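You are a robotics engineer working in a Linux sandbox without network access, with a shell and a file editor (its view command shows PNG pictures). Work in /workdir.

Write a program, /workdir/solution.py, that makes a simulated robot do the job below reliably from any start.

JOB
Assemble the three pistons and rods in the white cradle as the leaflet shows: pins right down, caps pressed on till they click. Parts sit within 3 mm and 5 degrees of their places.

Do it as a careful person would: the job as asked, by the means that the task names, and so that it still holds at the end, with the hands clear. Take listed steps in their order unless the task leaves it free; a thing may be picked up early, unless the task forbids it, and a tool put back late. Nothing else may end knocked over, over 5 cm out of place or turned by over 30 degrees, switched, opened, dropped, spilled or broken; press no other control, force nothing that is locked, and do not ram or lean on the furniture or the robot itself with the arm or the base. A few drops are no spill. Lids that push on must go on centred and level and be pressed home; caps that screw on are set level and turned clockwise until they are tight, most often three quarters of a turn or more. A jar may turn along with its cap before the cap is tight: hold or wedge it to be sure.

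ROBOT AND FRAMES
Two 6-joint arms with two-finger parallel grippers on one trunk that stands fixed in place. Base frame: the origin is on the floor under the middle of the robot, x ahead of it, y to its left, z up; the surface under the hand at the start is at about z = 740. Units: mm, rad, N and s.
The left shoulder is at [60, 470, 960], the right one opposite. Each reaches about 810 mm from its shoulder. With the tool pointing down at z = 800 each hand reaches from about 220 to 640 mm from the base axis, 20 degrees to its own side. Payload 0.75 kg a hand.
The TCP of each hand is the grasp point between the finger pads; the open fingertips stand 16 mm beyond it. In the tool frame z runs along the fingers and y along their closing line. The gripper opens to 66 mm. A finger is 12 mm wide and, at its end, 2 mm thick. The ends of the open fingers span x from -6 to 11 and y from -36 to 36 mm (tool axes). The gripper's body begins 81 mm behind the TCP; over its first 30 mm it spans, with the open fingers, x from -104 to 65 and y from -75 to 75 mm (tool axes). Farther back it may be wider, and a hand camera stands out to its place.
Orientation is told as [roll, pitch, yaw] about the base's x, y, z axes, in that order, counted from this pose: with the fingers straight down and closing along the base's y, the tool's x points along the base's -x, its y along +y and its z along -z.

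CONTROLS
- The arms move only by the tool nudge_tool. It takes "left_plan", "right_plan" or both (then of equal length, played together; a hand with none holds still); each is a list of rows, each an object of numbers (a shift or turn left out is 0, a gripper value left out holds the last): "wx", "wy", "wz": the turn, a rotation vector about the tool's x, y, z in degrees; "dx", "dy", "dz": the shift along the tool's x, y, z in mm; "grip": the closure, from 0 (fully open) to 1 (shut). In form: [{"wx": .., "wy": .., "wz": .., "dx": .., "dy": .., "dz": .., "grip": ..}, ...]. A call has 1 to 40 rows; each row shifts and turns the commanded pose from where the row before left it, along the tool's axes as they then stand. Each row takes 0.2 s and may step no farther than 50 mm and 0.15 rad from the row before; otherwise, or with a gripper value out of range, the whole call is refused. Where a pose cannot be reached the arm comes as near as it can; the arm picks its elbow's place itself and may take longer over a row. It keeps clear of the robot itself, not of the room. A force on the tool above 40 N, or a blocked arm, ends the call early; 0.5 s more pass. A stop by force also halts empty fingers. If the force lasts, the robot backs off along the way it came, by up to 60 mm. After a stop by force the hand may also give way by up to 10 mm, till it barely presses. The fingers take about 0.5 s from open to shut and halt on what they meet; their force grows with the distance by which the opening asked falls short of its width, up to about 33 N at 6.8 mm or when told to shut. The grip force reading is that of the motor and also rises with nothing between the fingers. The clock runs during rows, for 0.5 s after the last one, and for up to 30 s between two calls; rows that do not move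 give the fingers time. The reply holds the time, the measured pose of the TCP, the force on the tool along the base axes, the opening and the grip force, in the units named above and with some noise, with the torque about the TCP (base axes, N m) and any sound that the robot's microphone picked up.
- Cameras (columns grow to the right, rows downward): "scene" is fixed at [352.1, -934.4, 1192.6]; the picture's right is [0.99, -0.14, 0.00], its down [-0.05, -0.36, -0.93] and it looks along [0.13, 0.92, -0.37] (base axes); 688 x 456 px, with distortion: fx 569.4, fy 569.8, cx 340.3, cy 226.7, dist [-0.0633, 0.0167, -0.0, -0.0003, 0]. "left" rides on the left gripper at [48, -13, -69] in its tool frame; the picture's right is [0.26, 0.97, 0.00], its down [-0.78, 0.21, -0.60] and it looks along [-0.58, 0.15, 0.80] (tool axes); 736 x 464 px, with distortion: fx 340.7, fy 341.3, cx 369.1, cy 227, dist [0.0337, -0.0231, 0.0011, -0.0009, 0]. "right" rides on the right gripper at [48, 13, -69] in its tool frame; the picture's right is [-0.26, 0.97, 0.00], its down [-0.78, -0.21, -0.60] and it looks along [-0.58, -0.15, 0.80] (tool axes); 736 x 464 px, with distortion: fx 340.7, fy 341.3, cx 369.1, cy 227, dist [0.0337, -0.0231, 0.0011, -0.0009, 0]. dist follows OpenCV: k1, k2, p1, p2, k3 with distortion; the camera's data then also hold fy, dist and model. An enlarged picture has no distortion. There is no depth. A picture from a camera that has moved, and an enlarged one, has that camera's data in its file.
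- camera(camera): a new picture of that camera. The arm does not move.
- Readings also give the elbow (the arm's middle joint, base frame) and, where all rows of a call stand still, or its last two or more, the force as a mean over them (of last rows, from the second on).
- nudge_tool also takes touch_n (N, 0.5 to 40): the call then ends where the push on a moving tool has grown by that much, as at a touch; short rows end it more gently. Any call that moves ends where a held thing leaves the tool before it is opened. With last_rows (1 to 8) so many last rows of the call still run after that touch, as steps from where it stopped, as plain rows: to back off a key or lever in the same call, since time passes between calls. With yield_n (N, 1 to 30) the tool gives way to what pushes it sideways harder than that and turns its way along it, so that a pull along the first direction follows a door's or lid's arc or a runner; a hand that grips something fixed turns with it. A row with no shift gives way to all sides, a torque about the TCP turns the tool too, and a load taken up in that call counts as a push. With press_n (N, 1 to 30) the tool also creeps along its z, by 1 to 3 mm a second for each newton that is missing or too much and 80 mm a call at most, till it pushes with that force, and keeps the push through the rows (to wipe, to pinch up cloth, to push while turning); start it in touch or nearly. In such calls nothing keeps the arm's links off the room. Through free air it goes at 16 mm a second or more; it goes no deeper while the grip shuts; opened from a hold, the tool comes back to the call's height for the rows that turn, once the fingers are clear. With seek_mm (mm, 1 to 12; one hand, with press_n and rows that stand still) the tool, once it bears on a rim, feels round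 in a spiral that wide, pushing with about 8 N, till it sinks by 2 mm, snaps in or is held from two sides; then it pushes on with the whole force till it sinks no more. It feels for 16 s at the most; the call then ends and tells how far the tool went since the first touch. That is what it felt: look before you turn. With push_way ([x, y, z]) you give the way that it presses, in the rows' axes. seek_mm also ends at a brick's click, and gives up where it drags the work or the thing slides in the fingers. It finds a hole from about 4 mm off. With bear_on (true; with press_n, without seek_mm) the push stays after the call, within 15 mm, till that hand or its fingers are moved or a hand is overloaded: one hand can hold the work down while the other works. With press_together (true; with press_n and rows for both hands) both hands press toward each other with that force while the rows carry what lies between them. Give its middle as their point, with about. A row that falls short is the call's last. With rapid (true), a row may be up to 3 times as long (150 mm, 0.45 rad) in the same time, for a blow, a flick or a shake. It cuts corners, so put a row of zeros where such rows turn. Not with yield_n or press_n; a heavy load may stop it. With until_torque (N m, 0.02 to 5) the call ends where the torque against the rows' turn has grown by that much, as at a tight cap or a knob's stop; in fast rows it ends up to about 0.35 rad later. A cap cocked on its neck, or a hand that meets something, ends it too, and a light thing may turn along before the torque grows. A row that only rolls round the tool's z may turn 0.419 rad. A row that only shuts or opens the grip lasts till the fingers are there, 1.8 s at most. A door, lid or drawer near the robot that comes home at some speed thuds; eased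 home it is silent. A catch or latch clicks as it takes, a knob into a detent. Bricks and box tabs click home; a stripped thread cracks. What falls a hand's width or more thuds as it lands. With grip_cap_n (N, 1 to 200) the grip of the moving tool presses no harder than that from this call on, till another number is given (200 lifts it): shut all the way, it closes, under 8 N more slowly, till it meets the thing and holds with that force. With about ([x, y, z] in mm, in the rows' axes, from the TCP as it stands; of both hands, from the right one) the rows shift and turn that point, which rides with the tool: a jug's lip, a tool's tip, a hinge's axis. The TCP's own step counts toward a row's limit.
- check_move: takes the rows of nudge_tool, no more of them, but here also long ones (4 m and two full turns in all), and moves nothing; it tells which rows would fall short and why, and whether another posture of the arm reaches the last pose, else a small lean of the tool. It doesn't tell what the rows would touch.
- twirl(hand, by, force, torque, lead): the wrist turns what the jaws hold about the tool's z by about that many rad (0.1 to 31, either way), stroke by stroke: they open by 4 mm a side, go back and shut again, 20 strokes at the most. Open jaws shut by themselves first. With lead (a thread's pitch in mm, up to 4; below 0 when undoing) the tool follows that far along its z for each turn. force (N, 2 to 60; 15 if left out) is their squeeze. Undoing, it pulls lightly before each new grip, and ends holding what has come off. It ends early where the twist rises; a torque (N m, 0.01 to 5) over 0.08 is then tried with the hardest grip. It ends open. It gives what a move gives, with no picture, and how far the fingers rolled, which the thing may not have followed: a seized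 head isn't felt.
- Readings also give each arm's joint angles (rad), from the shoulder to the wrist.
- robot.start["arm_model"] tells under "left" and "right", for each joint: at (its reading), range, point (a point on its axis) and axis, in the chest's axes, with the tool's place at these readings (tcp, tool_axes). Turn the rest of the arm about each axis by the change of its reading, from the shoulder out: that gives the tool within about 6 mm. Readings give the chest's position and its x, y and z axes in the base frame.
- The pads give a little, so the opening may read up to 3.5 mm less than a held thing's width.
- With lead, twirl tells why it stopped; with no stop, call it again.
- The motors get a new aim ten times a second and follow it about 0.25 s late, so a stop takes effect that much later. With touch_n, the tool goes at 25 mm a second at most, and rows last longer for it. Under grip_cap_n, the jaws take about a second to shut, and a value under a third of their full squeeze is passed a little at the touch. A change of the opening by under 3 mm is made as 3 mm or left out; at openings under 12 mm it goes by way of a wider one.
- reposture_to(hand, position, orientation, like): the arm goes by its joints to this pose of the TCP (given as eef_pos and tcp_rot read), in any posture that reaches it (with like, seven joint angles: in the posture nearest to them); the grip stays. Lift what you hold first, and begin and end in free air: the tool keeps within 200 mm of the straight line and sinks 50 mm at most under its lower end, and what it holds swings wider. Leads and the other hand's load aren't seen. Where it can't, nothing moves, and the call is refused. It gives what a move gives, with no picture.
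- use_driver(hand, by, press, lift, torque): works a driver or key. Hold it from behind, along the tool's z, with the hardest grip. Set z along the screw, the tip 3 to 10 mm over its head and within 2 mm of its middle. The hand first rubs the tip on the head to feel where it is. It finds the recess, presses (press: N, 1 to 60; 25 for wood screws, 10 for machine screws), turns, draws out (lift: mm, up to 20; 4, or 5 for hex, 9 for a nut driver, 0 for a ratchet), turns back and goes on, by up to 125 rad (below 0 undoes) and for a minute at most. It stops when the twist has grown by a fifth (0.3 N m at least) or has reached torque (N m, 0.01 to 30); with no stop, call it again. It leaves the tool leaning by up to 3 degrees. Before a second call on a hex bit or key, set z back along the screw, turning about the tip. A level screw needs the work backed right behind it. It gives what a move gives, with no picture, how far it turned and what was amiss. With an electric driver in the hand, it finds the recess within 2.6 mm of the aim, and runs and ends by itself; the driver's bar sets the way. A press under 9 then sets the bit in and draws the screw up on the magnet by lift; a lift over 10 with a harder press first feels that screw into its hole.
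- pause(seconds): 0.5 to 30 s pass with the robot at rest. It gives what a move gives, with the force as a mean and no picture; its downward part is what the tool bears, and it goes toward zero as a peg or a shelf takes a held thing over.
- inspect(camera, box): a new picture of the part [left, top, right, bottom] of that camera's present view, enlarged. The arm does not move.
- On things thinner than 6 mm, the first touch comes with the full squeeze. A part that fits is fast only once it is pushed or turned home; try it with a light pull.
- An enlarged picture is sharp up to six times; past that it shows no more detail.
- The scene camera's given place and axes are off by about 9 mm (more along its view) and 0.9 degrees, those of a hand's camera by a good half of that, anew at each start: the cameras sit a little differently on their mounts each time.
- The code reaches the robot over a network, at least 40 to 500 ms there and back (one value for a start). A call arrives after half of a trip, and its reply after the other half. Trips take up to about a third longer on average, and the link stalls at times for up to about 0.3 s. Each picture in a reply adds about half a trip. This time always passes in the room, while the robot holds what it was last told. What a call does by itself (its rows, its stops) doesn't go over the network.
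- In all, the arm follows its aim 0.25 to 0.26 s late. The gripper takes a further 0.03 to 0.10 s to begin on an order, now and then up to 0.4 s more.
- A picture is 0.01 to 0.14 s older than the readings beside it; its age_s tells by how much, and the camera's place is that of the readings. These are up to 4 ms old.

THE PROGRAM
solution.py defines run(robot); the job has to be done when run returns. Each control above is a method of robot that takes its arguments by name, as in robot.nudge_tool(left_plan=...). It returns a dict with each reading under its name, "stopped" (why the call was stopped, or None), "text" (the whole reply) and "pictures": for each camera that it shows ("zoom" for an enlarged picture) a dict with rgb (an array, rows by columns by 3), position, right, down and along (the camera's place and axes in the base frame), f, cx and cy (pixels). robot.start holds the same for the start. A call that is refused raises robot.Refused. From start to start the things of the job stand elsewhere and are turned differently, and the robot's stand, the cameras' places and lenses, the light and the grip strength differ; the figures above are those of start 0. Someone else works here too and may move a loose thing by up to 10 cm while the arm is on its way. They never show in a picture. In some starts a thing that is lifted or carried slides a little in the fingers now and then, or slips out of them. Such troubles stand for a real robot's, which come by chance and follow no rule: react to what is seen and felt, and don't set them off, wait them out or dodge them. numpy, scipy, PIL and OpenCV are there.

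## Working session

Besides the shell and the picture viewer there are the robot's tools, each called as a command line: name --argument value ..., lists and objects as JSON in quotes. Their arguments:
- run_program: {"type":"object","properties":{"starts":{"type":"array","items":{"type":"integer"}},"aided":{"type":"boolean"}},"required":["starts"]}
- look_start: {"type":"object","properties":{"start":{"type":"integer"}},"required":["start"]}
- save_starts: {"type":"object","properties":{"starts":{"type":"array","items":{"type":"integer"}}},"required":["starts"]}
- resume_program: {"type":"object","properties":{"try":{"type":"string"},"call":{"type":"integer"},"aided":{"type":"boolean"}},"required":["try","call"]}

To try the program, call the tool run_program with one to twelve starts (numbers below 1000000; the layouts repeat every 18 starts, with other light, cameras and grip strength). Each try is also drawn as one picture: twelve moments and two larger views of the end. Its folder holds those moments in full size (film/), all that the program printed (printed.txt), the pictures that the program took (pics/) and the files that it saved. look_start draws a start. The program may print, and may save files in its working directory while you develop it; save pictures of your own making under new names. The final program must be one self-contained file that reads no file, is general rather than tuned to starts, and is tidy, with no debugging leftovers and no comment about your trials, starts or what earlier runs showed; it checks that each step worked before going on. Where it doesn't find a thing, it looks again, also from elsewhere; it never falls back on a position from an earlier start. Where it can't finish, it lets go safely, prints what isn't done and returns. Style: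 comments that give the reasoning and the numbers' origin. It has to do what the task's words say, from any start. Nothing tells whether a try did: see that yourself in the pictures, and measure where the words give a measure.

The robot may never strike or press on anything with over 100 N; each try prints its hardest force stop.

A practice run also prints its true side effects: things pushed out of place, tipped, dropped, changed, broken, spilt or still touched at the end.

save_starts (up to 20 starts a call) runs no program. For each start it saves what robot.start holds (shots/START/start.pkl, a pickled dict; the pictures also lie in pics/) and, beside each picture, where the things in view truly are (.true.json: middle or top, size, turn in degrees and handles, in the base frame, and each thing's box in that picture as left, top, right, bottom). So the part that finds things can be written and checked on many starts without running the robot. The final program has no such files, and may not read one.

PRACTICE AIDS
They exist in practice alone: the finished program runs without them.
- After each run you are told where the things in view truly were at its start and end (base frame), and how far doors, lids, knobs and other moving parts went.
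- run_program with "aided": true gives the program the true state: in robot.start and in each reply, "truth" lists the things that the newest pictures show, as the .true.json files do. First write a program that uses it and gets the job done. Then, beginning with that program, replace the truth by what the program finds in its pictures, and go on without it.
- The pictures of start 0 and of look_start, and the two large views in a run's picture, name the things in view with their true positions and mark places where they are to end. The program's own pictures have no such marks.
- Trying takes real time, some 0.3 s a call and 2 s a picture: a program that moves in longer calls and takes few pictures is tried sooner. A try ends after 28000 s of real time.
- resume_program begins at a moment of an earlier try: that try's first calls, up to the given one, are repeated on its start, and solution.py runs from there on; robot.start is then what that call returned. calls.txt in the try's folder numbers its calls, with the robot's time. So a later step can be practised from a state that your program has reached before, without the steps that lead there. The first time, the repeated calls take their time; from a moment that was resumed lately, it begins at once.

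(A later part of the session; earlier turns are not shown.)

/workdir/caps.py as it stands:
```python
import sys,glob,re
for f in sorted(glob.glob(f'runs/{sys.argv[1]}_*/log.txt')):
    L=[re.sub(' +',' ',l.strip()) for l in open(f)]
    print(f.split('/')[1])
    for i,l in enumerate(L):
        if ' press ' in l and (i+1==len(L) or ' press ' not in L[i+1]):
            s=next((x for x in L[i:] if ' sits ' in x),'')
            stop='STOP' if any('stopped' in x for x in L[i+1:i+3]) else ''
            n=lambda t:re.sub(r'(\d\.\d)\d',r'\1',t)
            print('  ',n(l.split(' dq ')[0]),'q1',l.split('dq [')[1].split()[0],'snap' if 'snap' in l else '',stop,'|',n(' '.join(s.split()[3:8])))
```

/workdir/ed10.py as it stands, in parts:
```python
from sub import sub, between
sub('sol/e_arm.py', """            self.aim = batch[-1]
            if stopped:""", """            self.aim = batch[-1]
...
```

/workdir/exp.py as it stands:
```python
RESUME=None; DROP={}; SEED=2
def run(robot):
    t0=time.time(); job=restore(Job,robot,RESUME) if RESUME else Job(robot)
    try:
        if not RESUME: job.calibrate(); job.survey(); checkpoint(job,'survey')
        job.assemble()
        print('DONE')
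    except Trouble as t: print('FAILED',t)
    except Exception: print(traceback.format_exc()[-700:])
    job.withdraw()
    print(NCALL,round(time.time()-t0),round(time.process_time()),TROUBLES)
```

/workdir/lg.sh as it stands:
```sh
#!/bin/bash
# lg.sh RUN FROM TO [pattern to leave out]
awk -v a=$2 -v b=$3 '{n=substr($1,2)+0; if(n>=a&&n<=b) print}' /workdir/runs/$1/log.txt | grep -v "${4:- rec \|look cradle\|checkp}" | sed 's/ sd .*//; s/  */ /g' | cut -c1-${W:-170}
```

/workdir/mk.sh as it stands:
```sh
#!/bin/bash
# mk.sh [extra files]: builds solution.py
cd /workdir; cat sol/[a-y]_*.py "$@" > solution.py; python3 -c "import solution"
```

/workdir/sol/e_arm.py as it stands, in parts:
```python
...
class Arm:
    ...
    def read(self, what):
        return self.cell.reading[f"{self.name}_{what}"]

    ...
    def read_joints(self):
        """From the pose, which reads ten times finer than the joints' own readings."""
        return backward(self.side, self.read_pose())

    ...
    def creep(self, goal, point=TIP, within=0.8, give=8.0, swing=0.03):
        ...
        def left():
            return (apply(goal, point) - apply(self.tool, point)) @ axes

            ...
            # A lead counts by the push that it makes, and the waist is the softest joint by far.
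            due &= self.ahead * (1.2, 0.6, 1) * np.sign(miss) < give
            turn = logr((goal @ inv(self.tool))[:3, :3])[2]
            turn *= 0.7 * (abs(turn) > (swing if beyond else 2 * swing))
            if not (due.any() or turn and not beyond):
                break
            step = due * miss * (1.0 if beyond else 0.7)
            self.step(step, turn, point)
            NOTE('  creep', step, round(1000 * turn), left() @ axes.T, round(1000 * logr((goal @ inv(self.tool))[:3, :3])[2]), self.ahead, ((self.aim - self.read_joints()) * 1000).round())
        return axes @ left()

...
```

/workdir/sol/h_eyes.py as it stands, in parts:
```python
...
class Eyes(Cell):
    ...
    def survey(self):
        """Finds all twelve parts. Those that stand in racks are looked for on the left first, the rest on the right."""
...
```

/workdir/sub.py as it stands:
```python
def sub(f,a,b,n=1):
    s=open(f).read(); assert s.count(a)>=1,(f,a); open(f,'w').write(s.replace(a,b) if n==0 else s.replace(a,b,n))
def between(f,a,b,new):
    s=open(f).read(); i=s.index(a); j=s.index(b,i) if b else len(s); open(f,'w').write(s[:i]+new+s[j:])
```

```bash
cd /workdir && python3 caps.py 048; python3 caps.py 047; python3 - <<'E'
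from sub import *
sub('sol/e_arm.py',"((self.aim - self.read_joints()) * 1000).round())\n        return axes @ left()","((self.aim - self.read_joints()) * 1000).round(), 'F', self.read('ft_force'))\n        return axes @ left()")
E
./mk.sh dev.py exp.py
```

```text
048_start140
   [775] press 16 gone [ 1.0 -0.3 0.4] F [-12.4, -3.1, -0.9] q1 -87.   | 1 [-0.1 -0.0 -0.0 -0.0
   [776] press 18 gone [2.2 0.0 0.2] F [-14.4, -5.0, -1.3] q1 -95. snap  | 1 [-0.1 -0.0 -0.0 -0.0
   [854] press 12 gone [ 0.1 -0.0 0.1] F [-14.1, -1.5, 2.6] q1 -49.   | -1 [-0.2 -0.0 0.0 -0.0
   [855] press 14 gone [ 0.8 -0.6 0.6] F [-14.2, -1.9, 1.1] q1 -55. snap  | -1 [-0.2 -0.0 0.0 -0.0
   [940] press 18 gone [ 0.8 -0.1 0.0] F [-18.8, -4.6, 1.5] q1 -92.   | 0 [-0.2 0.0 -0.0 -0.
   [941] press 20 gone [0.8 0.0 0.3] F [-19.5, -0.3, 1.8] q1 -101. snap  | 0 [-0.2 0.0 -0.0 -0.
048_start141
   [758] press 22 gone [ 1.1 1.4 -0.3] F [-21.7, 4.5, 2.1] q1 -98.   | 1 [-0.1 -0.0 0.0 -0.0
   [759] press 24 gone [2.2 0.0 0.1] F [-19.9, 1.2, 1.0] q1 -97. snap  | 1 [-0.1 -0.0 0.0 -0.0
   [942] press 12 gone [ 0.8 -0.9 0.1 ] F [-11.2, 0.6, 1.3] q1 -62.   | 0 [-0.2 0.0 -0.0 0.
   [943] press 14 gone [ 1.7 -1.6 0.1] F [-15.6, -3.8, 2.4] q1 -71. snap  | 0 [-0.2 0.0 -0.0 0.
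048_start142
   [827] press 18 gone [0.5 3.0 0.4] F [-20.0, 6.0, 2.2] q1 -90.   | 1 [-0.1 0.0 0.0 -0.0
   [828] press 20 gone [1.4 3.3 0.9] F [-18.9, 1.8, 0.8] q1 -96. snap  | 1 [-0.1 0.0 0.0 -0.0
   [986] press 18 gone [1.3 0.0 0.0] F [-16.2, -1.4, 1.3] q1 -98.   | 0 [-0.2 -0.0 -0.0 -0.
   [987] press 20 gone [ 2.1 -0.0 0.4] F [-13.8, 6.0, -0.5] q1 -100. snap  | 0 [-0.2 -0.0 -0.0 -0.
048_start143
   [882] press 16 gone [ 0.8 -0.1 -0.0] F [-15.0, 2.2, 1.3] q1 -85.   | 1 [-0.0 0.0 -0.0 -0.0
   [883] press 18 gone [ 1.0 -0.1 -0.1 ] F [-16.6, 3.7, 2.0] q1 -95. snap  | 1 [-0.0 0.0 -0.0 -0.0
   [968] press 18 gone [0.6 0.0 0.5] F [-15.6, 1.8, -0.1] q1 -75.   | -1 [-0.2 -0.0 -0.0 -0.
   [969] press 20 gone [1.4 0.0 0.9] F [-17.0, 2.4, 1.0] q1 -82. snap  | -1 [-0.2 -0.0 -0.0 -0.
   [1080] press 16 gone [ 0.8 -0.2 0.4] F [-17.1, -2.2, 2.7] q1 -86.   | 0 [-0.2 -0.0 -0. -0.0
   [1081] press 18 gone [ 1.6 -0.5 0.6] F [-20.7, -5.3, 2.0] q1 -96. snap  | 0 [-0.2 -0.0 -0. -0.0
048_start144
   [702] press 20 gone [ 1.4 -0.0 1.0] F [-22.4, 3.3, 2.3] q1 -101.   | 1 [ 0.4 -0.3 0.0
   [703] press 22 gone [ 2.5 -0.3 1.9] F [-23.9, 0.5, 2.2] q1 -101. snap  | 1 [ 0.4 -0.3 0.0
   [790] press 18 gone [ 0.6 -1.4 -0.0] F [-18.2, -5.1, 1.4] q1 -77.   | -1 [-0.1 0.3 0.0 0.0
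   [791] press 20 gone [ 1.8 -1.4 0.9] F [-16.6, 0.5, 1.0] q1 -83. snap  | -1 [-0.1 0.3 0.0 0.0
   [871] press 16 gone [ 0.6 -3.2 0.5] F [-19.5, -11.8, 1.8] q1 -86.   | 0 [ 0.9 0.0 -0.0
   [872] press 18 gone [ 1.8 -3.0 1.1] F [-16.1, -1.2, 1.2] q1 -95. snap  | 0 [ 0.9 0.0 -0.0
048_start145
   [807] press 14 gone [0.6 0.5 0.3] F [-13.1, -1.0, -0.3] q1 -74.   | 1 [-0.2 0.0 -0.0 -0.0
   [808] press 16 gone [ 1.4 1.0 -0.0] F [-15.0, 0.8, -0.3] q1 -85. snap  | 1 [-0.2 0.0 -0.0 -0.0
   [883] press 18 gone [ 1.4 -1.0 0.2] F [-19.7, -5.0, 1.2] q1 -71.   | -1 [-0.1 -0.0 0.0 -0.0
   [884] press 20 gone [ 2.7 -0.9 1.0] F [-18.9, -1.3, 1.9] q1 -78. snap  | -1 [-0.1 -0.0 0.0 -0.0
   [988] press 16 gone [ 0.9 -0.0 0.4] F [-19.6, -5.5, 1.9] q1 -83.   | 0 [-0.2 -0.0 -0.0 -0.0
   [989] press 18 gone [ 1.7 -0.7 0.8] F [-17.8, -2.4, 2.3] q1 -92. snap  | 0 [-0.2 -0.0 -0.0 -0.0
047_start111
   [755] press 16 gone [ 0.8 -0.2 -0.1] F [-13.5, -4.7, 0.2] q1 -87.   | 1 [-0.1 0.0 0.0 -0.0
   [756] press 18 gone [ 1.3 -0.0 -0.1] F [-14.6, -6.5, 0.7] q1 -98. snap  | 1 [-0.1 0.0 0.0 -0.0
   [834] press 16 gone [ 0.7 -1.8 0.0] F [-13.7, -2.9, 0.9] q1 -61.   | -1 [-0.1 0.0 -0.0 -0.
   [835] press 18 gone [ 2.0 -2.0 0.6] F [-15.1, 0.4, 1.7] q1 -67. snap  | -1 [-0.1 0.0 -0.0 -0.
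   [915] press 14 gone [ 0.2 -0.8 -0.0] F [-13.5, -1.9, 1.1] q1 -72.   | 0 [-0.2 -0.0 -0.0 -0.0
   [916] press 16 gone [ 1.0 -1.9 -0.0] F [-12.9, -0.1, -0.3] q1 -80. snap  | 0 [-0.2 -0.0 -0.0 -0.0
047_start120
   [705] press 14 gone [0.5 0.0 0.4] F [-14.3, 0.2, 1.6] q1 -70.   | 1 [-0.1 0.0 0. -0.0
   [706] press 16 gone [1.4 0.2 0.4] F [-15.2, -1.2, -0.2] q1 -80. snap  | 1 [-0.1 0.0 0. -0.0
   [786] press 12 gone [-0.1 -0.4 0.1] F [-10.3, -1.2, 1.9] q1 -52.   | -1 [-0.1 0.2 0. 0.0
   [787] press 14 gone [ 0.8 -0.7 0.7] F [-10.6, 0.4, 0.5] q1 -59. snap  | -1 [-0.1 0.2 0. 0.0
   [891] press 12 gone [ 0.4 -1.3 0.1] F [-13.6, -5.6, 1.4] q1 -64.   | 0 [-0.0 0.1 -0.0 -0.0
   [892] press 14 gone [ 0.6 -0.6 0.3] F [-13.9, -1.3, 1.7] q1 -74. snap  | 0 [-0.0 0.1 -0.0 -0.0
047_start122
   [796] press 14 gone [0.1 0.5 0.0] F [-10.0, -4.6, -0.5] q1 -75.   | 1 [-0.1 0.0 -0.0 -0.0
   [797] press 16 gone [0.7 1.0 0.3 ] F [-13.9, -1.3, -0.4] q1 -85. snap  | 1 [-0.1 0.0 -0.0 -0.0
   [881] press 12 gone [0.5 0.0 0. ] F [-13.2, -0.7, 3.2] q1 -47.   | -1 [-0.1 -0.0 0.0 -0.
   [882] press 14 gone [0.9 0.0 0.4] F [-12.2, 0.3, 0.6] q1 -54. snap  | -1 [-0.1 -0.0 0.0 -0.
   [961] press 12 gone [-0.0 0. 0.0] F [-15.5, -5.3, 4.1] q1 -61.   | 0 [-0.2 0.0 -0.0 -0.0
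   [962] press 14 gone [ 0.9 -0.3 0.4] F [-15.6, -2.4, -0.2] q1 -70. snap  | 0 [-0.2 0.0 -0.0 -0.0
047_start128
   [1112] press 16 gone [ 0.7 0.2 -1.2] F [-19.3, 6.4, 2.4] q1 -83.   | 1 [-0.1 -0.0 0.0 -0.0
   [1113] press 18 gone [ 1.6 -0.0 -0.3] F [-20.5, 8.3, 2.3] q1 -94. snap  | 1 [-0.1 -0.0 0.0 -0.0
   [1198] press 18 gone [ 0.6 -1.2 0.0] F [-17.3, -1.8, -0.3] q1 -70.   | -1 [-0.2 -0.0 -0.0 0.0
   [1199] press 20 gone [ 1.7 -2.8 -0.3] F [-17.8, -0.6, 0.9] q1 -73. snap  | -1 [-0.2 -0.0 -0.0 0.0
   [1271] press 14 gone [ 1.0 -0.6 -0.6] F [-15.5, -4.8, 1.7] q1 -71.   | 0 [-0.1 -0.0 -0. -0.0
   [1272] press 16 gone [ 2.0 -1.4 -0.3] F [-18.1, -7.2, 2.0] q1 -79. snap  | 0 [-0.1 -0.0 -0. -0.0
047_start130
   [870] press 12 gone [-0.1 0.5 -0.0] F [-8.6, -4.5, -0.4] q1 -66.   | 1 [-0.2 -0.0 0. -0.0
   [871] press 14 gone [0.8 1.3 0.0] F [-14.4, 1.7, -0.1] q1 -75. snap  | 1 [-0.2 -0.0 0. -0.0
   [956] press 20 gone [0.6 0.3 0.1] F [-18.4, -1.0, 3.3] q1 -77.   | -1 [-0.1 -0.0 0.0 0.0
   [957] press 22 gone [ 1.8 -0.1 0.3] F [-19.4, -0.8, 0.9] q1 -83. snap  | -1 [-0.1 -0.0 0.0 0.0
   [1047] press 22 gone [ 0.8 -0.4 -0.0] F [-22.6, -7.9, 3.1] q1 -100.   | 0 [-0.1 -0.0 -0.0 -0.0
   [1048] press 24 gone [ 1.8 -0.1 -0.2] F [-20.5, -1.6, -0.1] q1 -97. snap  | 0 [-0.1 -0.0 -0.0 -0.0
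047_start133
   [776] press 18 gone [ 0.8 1.0 -0.1] F [-14.6, -3.7, 0.3] q1 -94.   | 1 [-0.1 -0. -0. -0.0
   [777] press 20 gone [1.7 1.3 0.0] F [-17.3, -2.8, 0.2] q1 -98. snap  | 1 [-0.1 -0. -0. -0.0
   [859] press 16 gone [ 0.4 -0.3 0.3] F [-15.7, 0.8, 2.7] q1 -65.   | -1 [-0.1 0.1 0. -0.
   [860] press 18 gone [ 0.9 -0.1 1. ] F [-16.5, 0.2, 1.1] q1 -74. snap  | -1 [-0.1 0.1 0. -0.
   [976] press 20 gone [ 1.3 -0.3 1.2] F [-23.6, -10.6, 3.4] q1 -99.   | 0 [-0.1 0.0 -0.0 -0.
   [977] press 22 gone [2.1 0.2 2.1] F [-23.9, -9.7, 4.7] q1 -99. snap  | 0 [-0.1 0.0 -0.0 -0.
```

run_program --starts '[147,148]'

```text
start 147: the program ran to its end; ended at 902 s after 366 calls; force stops 1, the hardest at 40 N; side effects: none; picture: runs/050_start147/film.png
truly, at the start (base frame, mm): piston middle [580.0, 373.0, 779.0], turned -86.0 degrees; connecting rod middle [625.0, -225.0, 748.0], turned -91.0 degrees; gudgeon pin middle [452.0, 301.0, 763.0], turned -86.0 degrees; piston middle [587.0, 283.0, 779.0], turned -86.0 degrees; connecting rod middle [678.0, -309.0, 748.0], turned -85.0 degrees; gudgeon pin middle [455.0, 253.0, 763.0], turned -86.0 degrees; piston middle [594.0, 193.0, 779.0], turned -86.0 degrees; connecting rod middle [671.0, -435.0, 748.0], turned -83.0 degrees; gudgeon pin middle [459.0, 205.0, 763.0], turned -86.0 degrees; big-end cap middle [474.0, -212.0, 748.0], turned -97.0 degrees; big-end cap middle [411.0, -297.0, 748.0], turned -93.0 degrees; big-end cap middle [531.0, -323.0, 748.0], turned -67.0 degrees
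truly, at the end (base frame, mm): piston middle [580.0, 373.0, 779.0], turned -86.0 degrees; connecting rod middle [625.0, -225.0, 748.0], turned -91.0 degrees; gudgeon pin middle [452.0, 301.0, 763.0], turned -86.0 degrees; piston middle [587.0, 283.0, 779.0], turned -86.0 degrees; connecting rod middle [678.0, -309.0, 748.0], turned -85.0 degrees; gudgeon pin middle [455.0, 253.0, 763.0], turned -86.0 degrees; piston middle [631.0, -14.0, 779.0], turned -85.0 degrees; connecting rod middle [671.0, -435.0, 748.0], turned -83.0 degrees; gudgeon pin middle [459.0, 205.0, 763.0], turned -86.0 degrees; big-end cap middle [474.0, -212.0, 748.0], turned -97.0 degrees; big-end cap middle [411.0, -297.0, 748.0], turned -93.0 degrees; big-end cap middle [531.0, -323.0, 748.0], turned -67.0 degrees
FAILED gave up on a piston: no hand can take the piston where it lies
[366] 1313 402 ['145 the force on the tool passed its limit a', '220 no hand can take the piston where it lie']

start 148: the program ran to its end; ended at 3329 s after 1572 calls; force stops 5, the hardest at 40 N; side effects: none; picture: runs/050_start148/film.png
truly, at the start (base frame, mm): piston middle [594.0, 374.0, 779.0], turned -85.0 degrees; connecting rod middle [689.0, -226.0, 748.0], turned -84.0 degrees; gudgeon pin middle [465.0, 301.0, 763.0], turned -85.0 degrees; piston middle [601.0, 284.0, 779.0], turned -85.0 degrees; connecting rod middle [634.0, -316.0, 748.0], turned -90.0 degrees; gudgeon pin middle [469.0, 253.0, 763.0], turned -85.0 degrees; piston middle [609.0, 194.0, 779.0], turned -85.0 degrees; connecting rod middle [665.0, -447.0, 748.0], turned -89.0 degrees; gudgeon pin middle [473.0, 205.0, 763.0], turned -85.0 degrees; big-end cap middle [400.0, -168.0, 748.0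], turned -108.0 degrees; big-end cap middle [515.0, -319.0, 748.0], turned -51.0 degrees; big-end cap middle [459.0, -318.0, 748.0], turned -83.0 degrees
truly, at the end (base frame, mm): piston middle [655.0, -102.0, 779.0], turned -85.0 degrees; connecting rod middle [579.0, 71.0, 778.0], turned -85.0 degrees; gudgeon pin middle [641.0, -13.0, 780.0], turned -139.0 degrees; piston middle [640.0, 76.0, 779.0], turned -85.0 degrees; connecting rod middle [594.0, -107.0, 779.0], turned -85.0 degrees; gudgeon pin middle [651.0, -102.0, 780.0], turned -76.0 degrees; piston middle [646.0, -13.0, 779.0], turned -85.0 degrees; connecting rod middle [586.0, -28.0, 780.0], turned -75.0 degrees; gudgeon pin middle [636.0, 76.0, 780.0], turned -141.0 degrees; big-end cap middle [529.0, -44.0, 781.0], turned -75.0 degrees; big-end cap middle [535.0, -112.0, 779.0], turned -85.0 degrees
FAILED gave up on a cap: the right arm was stopped: stopped in row 5 (right hand): the force on the tool passed its limit at 40 N (the readings are from after the stop); the commanded pose is now the measured one
[1572] 5045 1479 ['364 the rod is not where it was', '1023 the force on the tool passed its limit a', '1025 the force on the tool passed its limit a', '1027 the force on the tool passed its limit a', '1029 the held thing left the tool; the comman', '1088 no hand can take the cap where it lies', '1114 no hand can take the cap where it lies', '1140 no hand can take the cap where it lies', '1167 no hand can take the cap where it lies', '1194 no hand can take the cap where it lies', '1245 no hand can take the cap where it lies', '1517 no hand can take the cap where it lies', '1535 the force on the tool passed its limit a', '1537 the force on the tool passed its limit a']
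```

```bash
cd /workdir && W=200 ./lg.sh 050_start147 125 225 " rec \|look cradle\|checkp\| hunt" | head -80
```

```text
[127] look piston share 0.68 shown 1996 [599.2 -22.3 789.9] [0.3 1.1 4.7] moved [3.43 1.4 1.77 0.43 1.27 0.7 ]
[127] sits piston 0 [-8.9 0.41 10.42 0.04 1.2 0.59]
[127] pointer 0.4948466672782985 right [0. 0. 0.] [ -0. -51.6 9.8]
[130] look piston share 0.78 shown 1912 [598.4 -22.2 789. ] [0.4 2.5 5.1] moved [-0.42 0.32 0.33 0.2 1.2 0.43]
[133] creep [ 1.96 -1.67 -1.55] 0 [ 4.85 0.94 -2.51] -1 [ 0.39 -0.02 0.28] [ -8. -6. -25. -1. -1. -4.] F [-8.3, -9.4, 3.8]
[134] creep [ 2.27 -1.61 -0. ] 0 [ 2.42 -1.35 -3.41] -3 [-0.66 -1.33 -0.62] [-10. -7. -22. -1. -0. -3.] F [-9.6, -9.0, 3.5]
[135] creep [ 0. -2.35 -3.07] 0 [ 0.59 -1.71 -3.04] -3 [-2.15 -2.56 -3.32] [-12. -6. -16. -2. -3. -3.] F [-9.4, -8.4, 5.8]
[136] creep [-0. -1.1 -2.13] 0 [-0.01 -1.95 -2.33] -5 [-2.72 -3.37 -4.74] [-13. -4. -15. -4. -3. -1.] F [-4.0, -3.4, 3.9]
[137] creep [-0. -0.9 -1.63] 0 [-0.6 -1.58 -1.12] -9 [-2.84 -3.59 -5.16] [-13. -3. -17. -2. -1. 2.] F [-9.1, -8.3, 5.3]
[138] creep [ 1.63 -2.43 -0. ] 0 [ 9.05 -1.67 -1.72] -7 [-2.53 -4.78 -4.44] [-15. -3. -18. -1. -2. -3.] F [-8.6, -7.9, 4.7]
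[139] creep [ 1.34 -2.71 -0. ] 0 [5.01 3.09 3.27] -2 [-0.41 -1.3 0.54] [-10. -9. -21. 0. -2. -5.] F [-9.0, -10.5, 3.6]
[140] creep [ 5.25 -1.09 0. ] 0 [1.08 1.54 3.69] 2 [ 1.04 -0.55 0.97] [ -9. -3. -33. 4. -0. -13.] F [-14.1, -13.2, 6.7]
[141] creep [1.31 0. 0. ] 0 [0.98 1.57 3.71] 7 [ 2.3 -0.46 0.98] [-10. -0. -36. 1. -6. -13.] F [-17.6, -15.5, 7.8]
[142] creep [1.27 0. 0. ] 0 [0.75 1.52 3.7 ] 12 [ 3.39 -0.33 0.97] [-11. 1. -37. -1. -13. -12.] F [-22.3, -19.5, 10.1]
[143] creep [1.15 0. 0. ] 0 [0.63 1.35 3.58] 16 [ 4.32 -0.35 0.85] [-12. 2. -39. -1. -20. -13.] F [-26.3, -22.4, 11.6]
[144] TEXT ['stopped in row 1 (right hand): the force on the tool passed its limit at 40 N (the readings are from after the stop); the commanded pose is now the measured one']
[145] TROUBLE the right arm was stopped: stopped in row 1 (right hand): the force on the tool passed its limit at 40 N (the readings are from after the stop); the commanded pose is now the measured on
[145] sits piston 0 [-9.32 0.73 10.76 0.24 2.4 1.01]
[145] pointer 0.48959631333825165 right [0. 0. 0.] [ -0. -51.6 9.8]
[148] look piston share 0.44 shown 940 [599.5 -21.4 790.3] [0.4 2. 5.2] moved [ 0.93 0.31 1.14 -0.14 -0.46 0.02]
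[148] look piston share 0.48 shown 1111 [601.6 -13.3 779.4] [-3. 14.4 -4.1] moved [ 4.13 8.08 -9.61 -2.06 12.18 -8.91]
[148] look piston share 0.38 shown 1391 [602.7 -29.8 795.8] [14. 24.5 18.3] moved [ 3.05 -8.26 6.82 10.22 23.49 9.98]
[148] look piston share 0.41 shown 1098 [600.4 -13.3 780. ] [-10.6 13.8 -4.2] moved [ 2.99 8.23 -9.09 -9.74 12.11 -8.25]
[148] look piston share 0.53 shown 826 [599.1 -23.8 781.2] [-7. 16. 12.5] moved [ 0.68 -2.12 -7.92 -8.63 13.08 8.09]
[148] look piston share 0.47 shown 1202 [601.1 -22.4 778.1] [-10.6 -8.5 5.2] moved [ 2.91 -0.87 -10.9 -11.07 -10.92 -0.93]
[148] look piston share 0.40 shown 1196 [600.9 -27.9 793.6] [ 5.6 22.2 15.8] moved [ 1.54 -6.22 4.56 2.76 20.2 9.46]
[180] found piston [ 717.7 -108.6 752.7] [-80.8 -45.3 0.9] True True
[180] sits piston 0 [103.31 -94.58 -25.27 -77.76 -35.38 -34.4 ]
[220] found piston [604.4 -27.4 783.2] [-0.2 -0.1 3.6] False True
[220] TROUBLE no hand can take the piston where it lies
[223] look piston share 0.59 shown 1191 [605.6 -23.8 781.3] [-1.6 0.5 3. ] moved [ 1.5 3.52 -1.9 -1.46 0.57 -0.64]
[223] look piston share 0.42 shown 1160 [601.3 -24.6 780.5] [56.8 -5.2 5.2] moved [-2.91 2.97 -2.68 57.04 -3.95 3.98]
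[223] look piston share 0.40 shown 1119 [603.4 -24.4 785.7] [11.5 -1.9 4.3] moved [-0.79 3.09 2.57 11.68 -1.81 0.84]
[223] look piston share 0.45 shown 1301 [600.3 -23.7 779.9] [45.8 -0.9 4.6] moved [-3.87 3.98 -3.22 46.03 -0.43 1.3 ]
[223] look piston share 0.70 shown 1152 [605.2 -23.3 780.7] [0.7 3.2 5.3] moved [ 1.05 4. -2.42 0.85 3.32 1.65]
[223] look piston share 0.39 shown 1331 [604.2 -29.8 789.8] [ 5.8 23.3 17. ] moved [-0.29 -2.38 6.64 3.13 23.91 12. ]
[223] look piston share 0.50 shown 1304 [601.9 -27.5 784.5] [ 3.5 7.1 11.8] moved [-2.48 0.01 1.33 3.18 7.35 7.92]
[223] look piston share 0.47 shown 1173 [602.2 -27.8 785.4] [-3.2 9.5 12.5] moved [-2.18 -0.27 2.25 -3.77 9.25 9.14]
[223] look piston share 0.45 shown 1282 [604.9 -28.3 788.3] [-18.6 13.5 14.2] moved [ 0.46 -0.98 5.09 -19.51 11.72 12.71]
[223] look piston share 0.41 shown 1511 [594.6 -22.6 780.5] [10.2 4.5 5. ] moved [-9.41 5.44 -2.68 10.32 4.64 0.95]
```

```bash
cd /workdir && W=200 ./lg.sh 050_start148 995 1045 " rec \|look cradle\|checkp\| hunt" | head -70
```

```text
[995] creep [-0. -3.01 -0. ] 0 [ 2.93 -3.67 0.16] -15 [ -1.21 -14.95 1.23] [-32. -14. -18. -2. -11. -10.] F [-13.7, -9.1, 7.7]
[996] creep [-0. -3.15 0. ] 0 [ 2.56 -4.08 0.29] -18 [ -1.76 -18.02 1.37] [-37. -14. -17. -4. -13. -10.] F [-14.9, -9.4, 9.5]
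[997] creep [-0. -3.1 0. ] 0 [ 2.6 -4.53 0.42] -22 [ -2.1 -21.41 1.49] [-43. -13. -19. -2. -14. -13.] F [-17.2, -11.0, 9.5]
[1004] look cap share 0.13 shown 982 [536.3 -21.6 778.7] [-0.1 -0.1 5.8] moved [ 0.37 -1.75 -0. 0.01 -0. -0.12]
[1004] look rod share 0.09 shown 1365 [535.8 -20.1 778.7] [-0.1 -0.1 5.8] moved [ 0.03 -0.01 0. 0. -0. 0.01]
[1004] look cap share 0.13 shown 982 [536.3 -21.6 778.7] [-0.1 -0.1 5.8] moved [ 0.37 -1.75 -0. 0.01 -0. -0.12]
[1004] look rod share 0.09 shown 1365 [535.8 -20.1 778.7] [-0.1 -0.1 5.8] moved [ 0.03 -0.01 0. 0. -0. 0.01]
[1004] look cap share 0.57 shown 1122 [534.6 -4.5 784.1] [ 5.6 -1.2 -3.8] moved [ 0.49 15.34 5.51 5.63 -1.5 -9.63]
[1004] look rod share 0.07 shown 1722 [535.7 -20.2 778.6] [-0.1 -0.1 5.8] moved [ 0. -0.04 -0. 0. -0. 0.02]
[1004] look cap share 0.55 shown 1062 [535.4 -3.9 781.9] [ 2.9 -1.9 27.9] moved [ 1.32 15.91 3.29 3.36 -1.2 22.06]
[1004] look rod share 0.07 shown 1675 [535.7 -20.1 778.7] [-0.1 -0.1 5.8] moved [ 0.01 -0.03 0. 0. -0. 0.02]
[1004] look cap share 0.46 shown 877 [535.3 -4.8 793.2] [ 16.4 -22.1 -3.2] moved [ 1.2 14.99 14.58 14.47 -23.06 -5.81]
[1004] look rod share 0.08 shown 1800 [535.8 -20.1 778.7] [-0.1 -0.1 5.8] moved [ 0.03 -0.01 0. 0. -0. 0.03]
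[1004] look cap share 0.57 shown 1125 [535.4 -3.8 781.8] [ 3.5 -0.7 4.4] moved [ 1.35 16.03 3.17 3.6 -0.63 -1.46]
[1004] look rod share 0.07 shown 1724 [535.8 -20.1 778.7] [-0.1 -0.1 5.8] moved [ 0.02 -0.03 0. 0. -0. 0.02]
[1004] look cap share 0.50 shown 1135 [535.4 -3.7 781.8] [ 5.1 -2. 12.7] moved [ 1.37 16.14 3.2 5.38 -1.54 6.92]
[1004] look rod share 0.07 shown 1714 [535.7 -20.1 778.7] [-0.1 -0.1 5.8] moved [ 0. -0.02 0. 0. -0. 0.02]
[1004] look cap share 0.60 shown 1121 [535.6 -3.6 781.3] [ 5.1 -0.4 -0.3] moved [ 1.56 16.22 2.65 5.15 -0.58 -6.2 ]
[1004] look rod share 0.08 shown 1726 [535.7 -20.1 778.7] [-0.1 -0.1 5.8] moved [ 0.01 -0.01 0. 0. -0. 0.03]
[1004] sits cap 0 [ 1.55 16.49 2.65 5.15 -0.57 -6.13]
[1004] plan cap 0 0.08 right x -7 z -2 lean145 roll 0 [-81.6 -0.9 36.4] [0. 0. 0.2]
[1007] look cap share 0.69 shown 699 [536.5 -4.4 779.3] [-175.8 0. -1.7] moved [ 1.15 -0.1 0.47 -0.78 -0.27 1.42]
[1009] creep [ 0. -0. -2.71] 0 [ 3.41 -1.03 -6.37] -2 [-0.3 0. -1.32] [ -5. -12. -22. 0. 7. -5.] F [-4.3, -5.3, 1.8]
[1010] creep [ 0. -1.68 -2.51] 0 [ 3.01 0.27 -2.71] -2 [ 0.5 -0.58 -0.16] [ -6. -13. -23. -0. 5. -5.] F [-7.6, -7.8, 2.9]
[1011] creep [ 1.89 -1.98 -2.09] 0 [-0.06 -0.32 -0.94] 0 [ 0.07 -0.46 -0.49] [ -6. -13. -22. 2. 6. -9.] F [-8.4, -10.0, 1.9]
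[1012] creep [ 0. -0. -3.] 0 [ 0.57 0.11 -12.21] -3 [-0.2 -0.71 -1.76] [ -6. -11. -22. 0. 6. -5.] F [-4.9, -6.2, 2.9]
[1013] creep [-0. -0. -3.] 0 [ 1.1 0.58 -6.43] -3 [ 0.49 -0.85 1.03] [ -6. -18. -16. -3. 1. -1.] F [-7.8, -9.3, 2.7]
[1014] creep [ 0.94 -0. -2.95] 0 [ 0.72 0.36 -3.61] -5 [ 1.04 -0.69 0.89] [ -6. -16. -20. -2. 2. 1.] F [-7.2, -8.5, 1.9]
[1015] creep [ 0. -0. -2.97] 0 [ 0.06 -0.43 -2.12] -7 [ 0.01 -0.63 -0.59] [ -6. -16. -16. -3. 2. 3.] F [-4.8, -5.7, 2.8]
[1016] creep [-0. -0. -1.49] 0 [-0.7 -1.36 -2.36] -8 [-1.19 -0.58 -2.31] [ -5. -13. -16. -2. 7. 2.] F [-3.8, -2.8, 3.4]
[1017] creep [-0. -0. -1.65] 0 [-0.1 -0.39 2.2 ] -7 [-0.05 -0.48 0.6 ] [ -5. -18. -15. -2. 3. 3.] F [-7.2, -9.9, 2.6]
[1017] at grasp [-0.1 -0.39 2.2 ] [-1.14 -0.12 1.86 0.3 -0.24 -0.27]
[1018] shut 54.7 [-1.11 -0.52 2.12 0.21 -0.1 -0.14]
[1021] look cap share 0.60 shown 654 [538.2 -6.7 801.6] [-178.2 1.6 -2.5] moved [ 0.16 -0.03 -0.25 -1.98 -0.63 0.82]
[1021] look cap share 0.66 shown 677 [536.9 -6.2 799.7] [-177.2 9.5 -2. ] moved [-1.1 -0.29 1.61 -1.02 -8.51 0.78]
[1021] look cap share 0.66 shown 678 [536.8 -5.9 798.7] [-177.3 10.1 -2. ] moved [-1.18 -0.53 2.64 -1.14 -9.11 0.81]
[1021] look cap share 0.50 shown 636 [539.1 -6.5 803.8] [-177.7 -6.3 21.8] moved [ 1.03 -0.41 -2.46 -0.37 5.87 -23.81]
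[1021] look cap share 0.55 shown 656 [538.4 -5.9 801.6] [-173.4 -1.7 20.4] moved [ 0.31 -0.86 -0.26 2.91 0.56 -22.29]
[1021] look cap share 0.51 shown 610 [539. -6.7 803.2] [-177.8 -4.3 8.6] moved [ 0.92 -0.17 -1.93 -1.33 4.65 -10.57]
[1021] look cap share 0.61 shown 687 [537.6 -7.2 801.7] [178.7 5.2 -2.9] moved [-0.46 0.51 -0.37 -5.02 -4.25 1.29]
[1021] hold [-20.2 0.2 -9.3] [ 2.5 35.5 0.6]
[1022] TEXT ['stopped in row 5 (right hand): the force on the tool passed its limit at 40 N (the readings are from after the stop); the commanded pose is now the measured one']
[1023] TROUBLE the right arm was stopped: stopped in row 5 (right hand): the force on the tool passed its limit at 40 N (the readings are from after the stop); the commanded pose is now the measured o
[1024] TEXT ['stopped in row 5 (right hand): the force on the tool passed its limit at 40 N (the readings are from after the stop); the commanded pose is now the measured one']
[1025] TROUBLE the right arm was stopped: stopped in row 5 (right hand): the force on the tool passed its limit at 40 N (the readings are from after the stop); the commanded pose is now the measured o
[1026] TEXT ['stopped in row 5 (right hand): the force on the tool passed its limit at 40 N (the readings are from after the stop); the commanded pose is now the measured one']
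[1027] TROUBLE the right arm was stopped: stopped in row 5 (right hand): the force on the tool passed its limit at 40 N (the readings are from after the stop); the commanded pose is now the measured o
[1028] TEXT ['stopped in row 3 (right hand): the held thing left the tool; the commanded pose is now the measured one']
[1029] TROUBLE the right arm was stopped: stopped in row 3 (right hand): the held thing left the tool; the commanded pose is now the measured one
```

```bash
cd /workdir
W=170 ./lg.sh 050_start148 960 998 " rec \|look cradle\|checkp\| hunt" | head -50; python3 - <<'E'
import pickle,glob,numpy as np
np.set_printoptions(suppress=True,precision=0)
for f in sorted(glob.glob('runs/04[5-9]*/ck_*survey.pkl')+glob.glob('runs/05*/ck_*survey.pkl')):
    S=pickle.load(open(f,'rb')); print(f[5:17],*[a['offset']*1000 for a in S['arms']])
E
```

```text
[960] creep [ 0. -1.79 0. ] 0 [ 2.14 -1.16 1.95] -15 [ -0.73 -15.2 2.23] [-31. -15. -24. -4. -4. -14.] F [-15.4, -12.0, 5.5]
[961] creep [ 0. -1.69 0. ] 0 [ 2.01 -1.25 2.05] -13 [ -0.88 -16.84 2.33] [-35. -17. -19. -10. -12. -9.] F [-17.3, -13.5, 7.5]
[962] press 2 gone [-0.2 -0.09 0.1 ] F [-8.6, -7.7, 3.1] dq [-10. -28. -19. -2. -1. -5.] 
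[963] press 4 gone [-0.2 -0.1 0.1] F [-6.9, -2.6, 0.9] dq [-20. -29. -19. -7. -2. -5.] 
[964] press 6 gone [-0.01 0.06 0.33] F [-6.2, 1.1, 1.4] dq [-30. -29. -22. -6. 0. -17.] 
[965] press 8 gone [-0. 0.1 0.21] F [-8.7, -0.9, -0.3] dq [-40. -30. -21. -14. -2. -7.] 
[966] press 10 gone [0.39 0.44 0.44] F [-10.4, -0.3, -0.1] dq [-50. -31. -21. -14. -1. -16.] 
[967] press 12 gone [0.38 0.54 0.33] F [-16.1, -6.7, 1.2] dq [-60. -30. -24. -17. -1. -14.] 
[968] press 14 gone [0.4 0.42 0.24] F [-16.4, -5.2, 1.6] dq [-71. -31. -24. -22. -2. -5.] 
[969] press 16 gone [0.78 0.48 0.44] F [-18.9, -5.6, 2.2] dq [-80. -30. -27. -23. 1. -10.] 
[970] press 18 gone [ 1.45 -0.02 1.38] F [-20.8, -6.3, 2.4] dq [-90. -30. -25. -30. -5. -2.] 
[971] press 20 gone [1.4 0.58 1.58] F [-22.7, -7.8, 2.2] dq [-100. -28. -31. -28. -0. -8.] 
[972] TEXT ['heard: snap']
[972] press 22 gone [2.3 1.33 2.71] F [-24.1, -7.9, 1.7] dq [-100. -31. -26. -38. -7. 0.] heard: snap
[979] look cap share 0.15 shown 951 [536.9 -18.9 777.9] [-0.1 0. 5.6] moved [ 1.06 0.36 0.02 0. 0. -0.05]
[979] look rod share 0.11 shown 1429 [535.7 -20.1 777.9] [-0.1 0. 5.8] moved [ 0.05 0.05 0. 0. -0. 0.01]
[979] look cap share 0.15 shown 951 [536.9 -18.9 777.9] [-0.1 0. 5.6] moved [ 1.06 0.36 0.02 0. 0. -0.05]
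[979] look rod share 0.11 shown 1429 [535.7 -20.1 777.9] [-0.1 0. 5.8] moved [ 0.05 0.05 0. 0. -0. 0.01]
[979] look cap share 0.64 shown 1085 [535.4 -8.3 779.7] [ 2.4 -0.6 -1.2] moved [ 0.62 11.08 1.83 2.44 -0.74 -6.84]
[979] look rod share 0.11 shown 1728 [535.7 -20. 777.9] [-0.1 0. 5.9] moved [-0.04 0.07 -0. 0. -0.01 0.07]
[979] look cap share 0.64 shown 1093 [535.2 -8.3 780. ] [ 4.1 -0.6 2. ] moved [ 0.49 11.13 2.15 4.12 -0.77 -3.62]
[979] look rod share 0.11 shown 1727 [535.6 -20.1 777.8] [-0.1 0. 5.9] moved [-0.04 0.06 -0. 0. -0.01 0.07]
[979] look cap share 0.51 shown 1101 [534.9 -8.4 781. ] [ 4.5 -1.8 11.9] moved [ 0.13 10.97 3.13 4.64 -1.63 6.28]
[979] look rod share 0.11 shown 1700 [535.7 -20.1 777.9] [-0.1 0. 5.9] moved [-0.03 0.05 -0. -0. -0.01 0.07]
[979] look cap share 0.43 shown 944 [536.1 -8.3 789.1] [ 9.5 -25.8 14.8] moved [ 1.29 10.97 11.28 11.41 -25.01 11.07]
[979] look rod share 0.12 shown 1618 [535.7 -20.1 777.8] [-0.1 0. 5.9] moved [-0.03 -0.02 -0. -0. -0.01 0.06]
[979] look cap share 0.56 shown 1086 [535.3 -8.1 779.7] [ 3.4 -1. 13.9] moved [ 0.57 11.28 1.84 3.5 -0.8 8.25]
[979] look rod share 0.11 shown 1682 [535.7 -20. 777.9] [-0.1 0. 5.9] moved [-0.03 0.09 0. 0. -0.01 0.06]
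[979] look cap share 0.43 shown 935 [536.3 -8.2 789. ] [ 15.7 -24. -0. ] moved [ 1.51 11.04 11.19 14.31 -24.62 -2.3 ]
[979] look rod share 0.10 shown 1764 [535.6 -20.1 777.8] [-0.1 0. 5.9] moved [-0.05 0.04 -0. -0. -0.01 0.07]
[979] sits cap 0 [ 0.8 11.78 2.15 4.12 -0.78 -3.83]
[983] look cap share 0.61 shown 934 [535.7 -8.6 779.7] [ 3.7 0.6 -0.3] moved [ 0.8 -0.05 0.15 -0.31 1.01 -2.49]
[983] look rod share 0.18 shown 965 [535.3 -20.2 777.4] [-0.1 0.1 6. ] moved [ 0.02 0.26 -0.01 0. -0. 0.1 ]
[983] look cap share 0.61 shown 931 [535.7 -8.5 779.8] [3.9 0.1 1. ] moved [ 0.89 0.14 0.28 -0.15 0.59 -1.21]
[983] look rod share 0.19 shown 970 [535.4 -20.2 777.4] [-0.1 0.1 6. ] moved [ 0.05 0.27 0.01 -0. -0.01 0.1 ]
[983] look cap share 0.60 shown 932 [535.6 -8.7 779.5] [ 3.8 1.1 -0.6] moved [ 0.74 -0.1 -0.01 -0.24 1.5 -2.88]
[983] look rod share 0.18 shown 974 [535.3 -20.2 777.4] [-0.1 0.1 6. ] moved [-0.01 0.24 -0.02 0. -0. 0.08]
[983] look cap share 0.57 shown 940 [534.3 -9.6 780.8] [ 3.2 -0.6 -6. ] moved [-0.56 -0.86 1.34 -0.95 -0.51 -8.11]
[983] look rod share 0.21 shown 934 [535.3 -20.4 777.4] [-0.1 0.1 6. ] moved [-0.02 0.1 -0.01 -0. 0. 0.12]
[983] look cap share 0.40 shown 832 [533.6 -8. 772.4] [ 1.6 19.4 4.2] moved [-1.33 0.17 -7.15 -2.74 20.01 1.1 ]
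[983] look rod share 0.18 shown 1057 [535.3 -20.4 777.4] [-0.1 0.1 6. ] moved [-0. 0.03 0. -0. 0.01 0.08]
[983] look cap share 0.59 shown 932 [535.1 -9.1 779.6] [ 3.1 1.4 -3.2] moved [ 0.24 -0.49 0.09 -0.87 1.67 -5.46]
[983] look rod share 0.20 shown 958 [535.3 -20.4 777.4] [-0.1 0.1 6. ] moved [-0.01 0.08 -0. -0. 0. 0.1 ]
[983] look cap share 0.40 shown 981 [533.1 -6.9 778. ] [ 4.7 5.8 10.7] moved [-1.74 1.62 -1.65 0.24 7.03 8.09]
[983] look rod share 0.20 shown 980 [535.3 -20.4 777.4] [-0.1 0.1 6. ] moved [-0.01 0.07 -0. 0. 0. 0.1 ]
[986] creep [ 0. -0. -2.79] 0 [ 4.46 -1.2 -8.39] -2 [-0.01 -0.43 -0.44] [ -8. -12. -20. 7. -2. -12.] F [-4.8, -6.7, 3.0]
[987] creep [ 0. -2.15 -2.34] 0 [ 1.85 0.44 -6.34] -2 [-0.13 0.51 -0.73] [ -6. -12. -19. 7. -1. -9.] F [-4.2, -5.4, 3.6]
[988] creep [ 0. -0. -3.06] 0 [ 2.36 1.02 -2.1 ] -2 [0.64 0.41 0.45] [ -7. -13. -20. 7. -2. -10.] F [-5.4, -6.6, 2.6]
[989] creep [ 1.52 -0.97 -1.47] 0 [0.68 1.09 0.33] -2 [1.27 0.87 1.41] [ -6. -13. -24. 11. 0. -14.] F [-5.9, -6.7, 3.9]
[990] creep [ 2.42 -1.76 0. ] 0 [ 2.78 -1.01 -0.08] 1 [ 0.9 -1.18 0.99] [ -9. -12. -24. 11. -0. -21.] F [-10.0, -10.7, 4.5]
045_start102 [-14.  -6.   3.  63. -29.  -9.] [-35.  -4.   0.  71.  23. -10.]
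045_start106 [-19.  -2.   9. -22.  50.  20.] [ 29.   5.  -5.  -7. -61.  43.]
045_start109 [ -3.  -1.  -2.  33. -24.  -3.] [  9.  10.  -9. -46.  15. -31.]
045_start111 [  1.  -1.   1.  34. -40. 115.] [ -1.   3.   3. -37.  10.   7.]
045_start113 [-11.  -2.  -3.  40.  41. -86.] [ -2.   4.  -4.   2.  43. -36.]
045_start117 [ 24.   8.  -6. -57.   3. -36.] [  5.   1.   7. -20.   8. -33.]
047_start111 [  1.  -0.   1.  34. -40. 115.] [ -0.   3.   4. -36.  10.   7.]
047_start120 [-14.  -8.   8.  63. -31. -10.] [-34.  -6.   4.  71.  23.   3.]
047_start122 [ 10.   6.  -7. -15. -24.  86.] [  6.   2.  -1. -22. -18. -45.]
047_start128 [-3. -1.  6. 20. 14.  8.] [ 13.   3.   4. -46.  21.  23.]
047_start130 [-22.  -1.  -4.  46.  48. -93.] [ 31.   8.  -9. -64.   1.  25.]
047_start133 [-19.  -2.  -6.  76. -13. -48.] [-32.  -2. -10.  61.  41. -13.]
048_start140 [  8.   3.  -5. -14. -23.  89.] [  7.   2.  -2. -22. -17. -45.]
048_start141 [  7.   3.  -3. -29.   3.   3.] [ 11.   4.  -9. -10.  -4. -10.]
048_start142 [-18.   0.   5. -22.  50.  16.] [ 27.   3.  -3.  -7. -60.  49.]
048_start143 [-18.   2. -11.  71. -14. -16.] [-12.  -2.   5.  12.  -7. -62.]
048_start144 [ 8. -2.  4. -2.  9. 26.] [-12.   6.  -3.  13.  53. -95.]
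048_start145 [ -2.  -0.  -3.  33. -24.   1.] [  8.   7.  -6. -45.  15. -33.]
050_start147 [ -2.   1.   0.  35. -40. 113.] [  2.  -2.   7. -39.   6.  19.]
050_start148 [-22.  -1.  -2.  46.  47. -95.] [ 31.   9. -11. -64.   1.  19.]
```

```bash
cd /workdir && W=150 ./lg.sh 050_start148 936 959 " rec \|look cradle\|checkp\| hunt" | tail -26; ls runs/050_start148/ | grep "o09[3-8]" | tr '\n' ' '; sed -n 972,979p runs/050_start148/calls.txt | tr '\n' ';'
```

```text
[940] look cap share 0.66 shown 903 [529.4 -19.7 777.7] [-180. 0.1 6.2] moved [-0.05 -0.11 0.02 -0. -0. -0.08]
[940] look rod share 0.76 shown 1211 [535.3 -19. 777.7] [0. 0.1 5.9] moved [ 0.08 1.02 -0.03 -0. -0.01 -0.13]
[940] sits cap 0 [-5.92 -0.17 -0.02 -0. 0. 0.36]
[945] look cap share 0.75 shown 923 [530.3 -19.7 778. ] [-179.8 -0. 5.8] moved [ 0.24 -0.01 -0.07 0.22 0.05 0.38]
[945] look rod share 0.64 shown 963 [536. -19.3 778. ] [-0. 0. 5.8] moved [ 0.22 0.71 0.05 0.02 0.01 -0.14]
[948] creep [ 0. -1.42 -2.58] 0 [ 2.91 -0.7 -6.65] -3 [-0.78 0.1 -1.36] [ -6. -13. -20. 5. 5. -13.] F [-4.8, -5.7, 3.0]
[949] creep [ 0. -0. -3.01] 0 [ 3.17 -0.41 -3.18] -10 [-0.4 0.04 -0.9 ] [ -6. -12. -25. 8. 9. -10.] F [-4.8, -5.9, 2.8]
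[950] creep [ 1.14 -2.22 -2.01] 0 [ 0.95 0.1 -0.96] -7 [-0.07 -0.06 -0.69] [ -6. -12. -25. 8. 7. -13.] F [-5.0, -6.6, 3.8]
[951] creep [ 1.91 -2.3 -0. ] 0 [ 8.62 0.36 -1.21] -4 [-0.57 -0.26 -0.93] [ -7. -13. -24. 11. 7. -20.] F [-5.6, -8.4, 2.7]
[952] creep [ 1.5 -2.59 -0. ] 0 [ 5.55 -0.1 0.24] -5 [-1.19 -0.57 0.52] [ -7. -17. -19. 8. 7. -16.] F [-5.9, -7.5, 3.0]
[953] creep [ 1.44 -2.76 0. ] 0 [ 3.75 -0.48 -0.16] -6 [-1.07 -2.06 0.12] [-10. -16. -21. 8. 6. -16.] F [-7.1, -7.1, 3.4]
[954] creep [ 1.26 -2.85 -0. ] 0 [ 2.98 -1.05 0.88] -8 [-0.72 -4.61 1.16] [-14. -16. -23. 7. 6. -18.] F [-7.5, -8.3, 3.2]
[955] creep [ 0.55 -2.14 0. ] 0 [ 2.51 -1.16 1.32] -10 [-0.52 -6.43 1.6 ] [-16. -15. -26. 8. 6. -20.] F [-7.7, -7.3, 3.6]
[956] creep [ 0. -1.91 0. ] 0 [ 2.51 -1.03 1.16] -11 [-0.42 -8.26 1.43] [-19. -14. -26. 4. 4. -17.] F [-10.2, -8.9, 3.5]
[957] creep [ 0. -1.86 0. ] 0 [ 2.41 -0.99 1.89] -12 [ -0.43 -10.02 2.17] [-23. -15. -24. 1. 1. -15.] F [-11.9, -10.4, 3.7]
[958] creep [ 0. -1.79 0. ] 0 [ 2.32 -1. 1.89] -11 [ -0.5 -11.73 2.17] [-26. -15. -25. 2. -1. -19.] F [-10.1, -7.6, 4.1]
[959] creep [ 0. -1.74 0. ] 0 [ 2.33 -1.12 1.91] -15 [ -0.59 -13.55 2.18] [-29. -14. -26. 2. -1. -18.] F [-12.8, -9.7, 5.3]
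o0940_look_0.jpg o0940_look_1.jpg o0940_look_2.jpg o0945_look_0.jpg o0945_look_1.jpg o0945_look_2.jpg o0979_look_0.jpg o0979_look_1.jpg o0979_look_2.jpg o0979_lookb_0.jpg o0979_lookb_1.jpg o0979_lookb_2.jpg o0979_lookc_0.jpg o0979_lookc_1.jpg o0979_lookc_2.jpg o0979_lookd_0.jpg o0979_lookd_1.jpg o0979_lookd_2.jpg o0979_looke_0.jpg o0979_looke_1.jpg o0979_looke_2.jpg o0979_lookf_0.jpg o0979_lookf_1.jpg o0979_lookf_2.jpg o0979_lookg_0.jpg o0979_lookg_1.jpg o0979_lookg_2.jpg o0979_lookh_0.jpg o0979_lookh_1.jpg o0979_lookh_2.jpg o0983_look_0.jpg o0983_look_1.jpg o0983_look_2.jpg o0983_lookb_0.jpg o0983_lookb_1.jpg o0983_lookb_2.jpg o0983_lookc_0.jpg o0983_lookc_1.jpg o0983_lookc_2.jpg o0983_lookd_0.jpg o0983_lookd_1.jpg o0983_lookd_2.jpg o0983_looke_0.jpg o0983_looke_1.jpg o0983_looke_2.jpg o0983_lookf_0.jpg o0983_lookf_1.jpg o0983_lookf_2.jpg o0983_lookg_0.jpg o0983_lookg_1.jpg o0983_lookg_2.jpg 972 1177.1 s nudge_tool;973 1178.1 s nudge_tool;974 1180.1 s nudge_tool;975 1181.3 s nudge_tool;976 1184.9 s nudge_tool;977 1185.0 s inspect;978 1185.1 s inspect;979 1185.2 s inspect;
```

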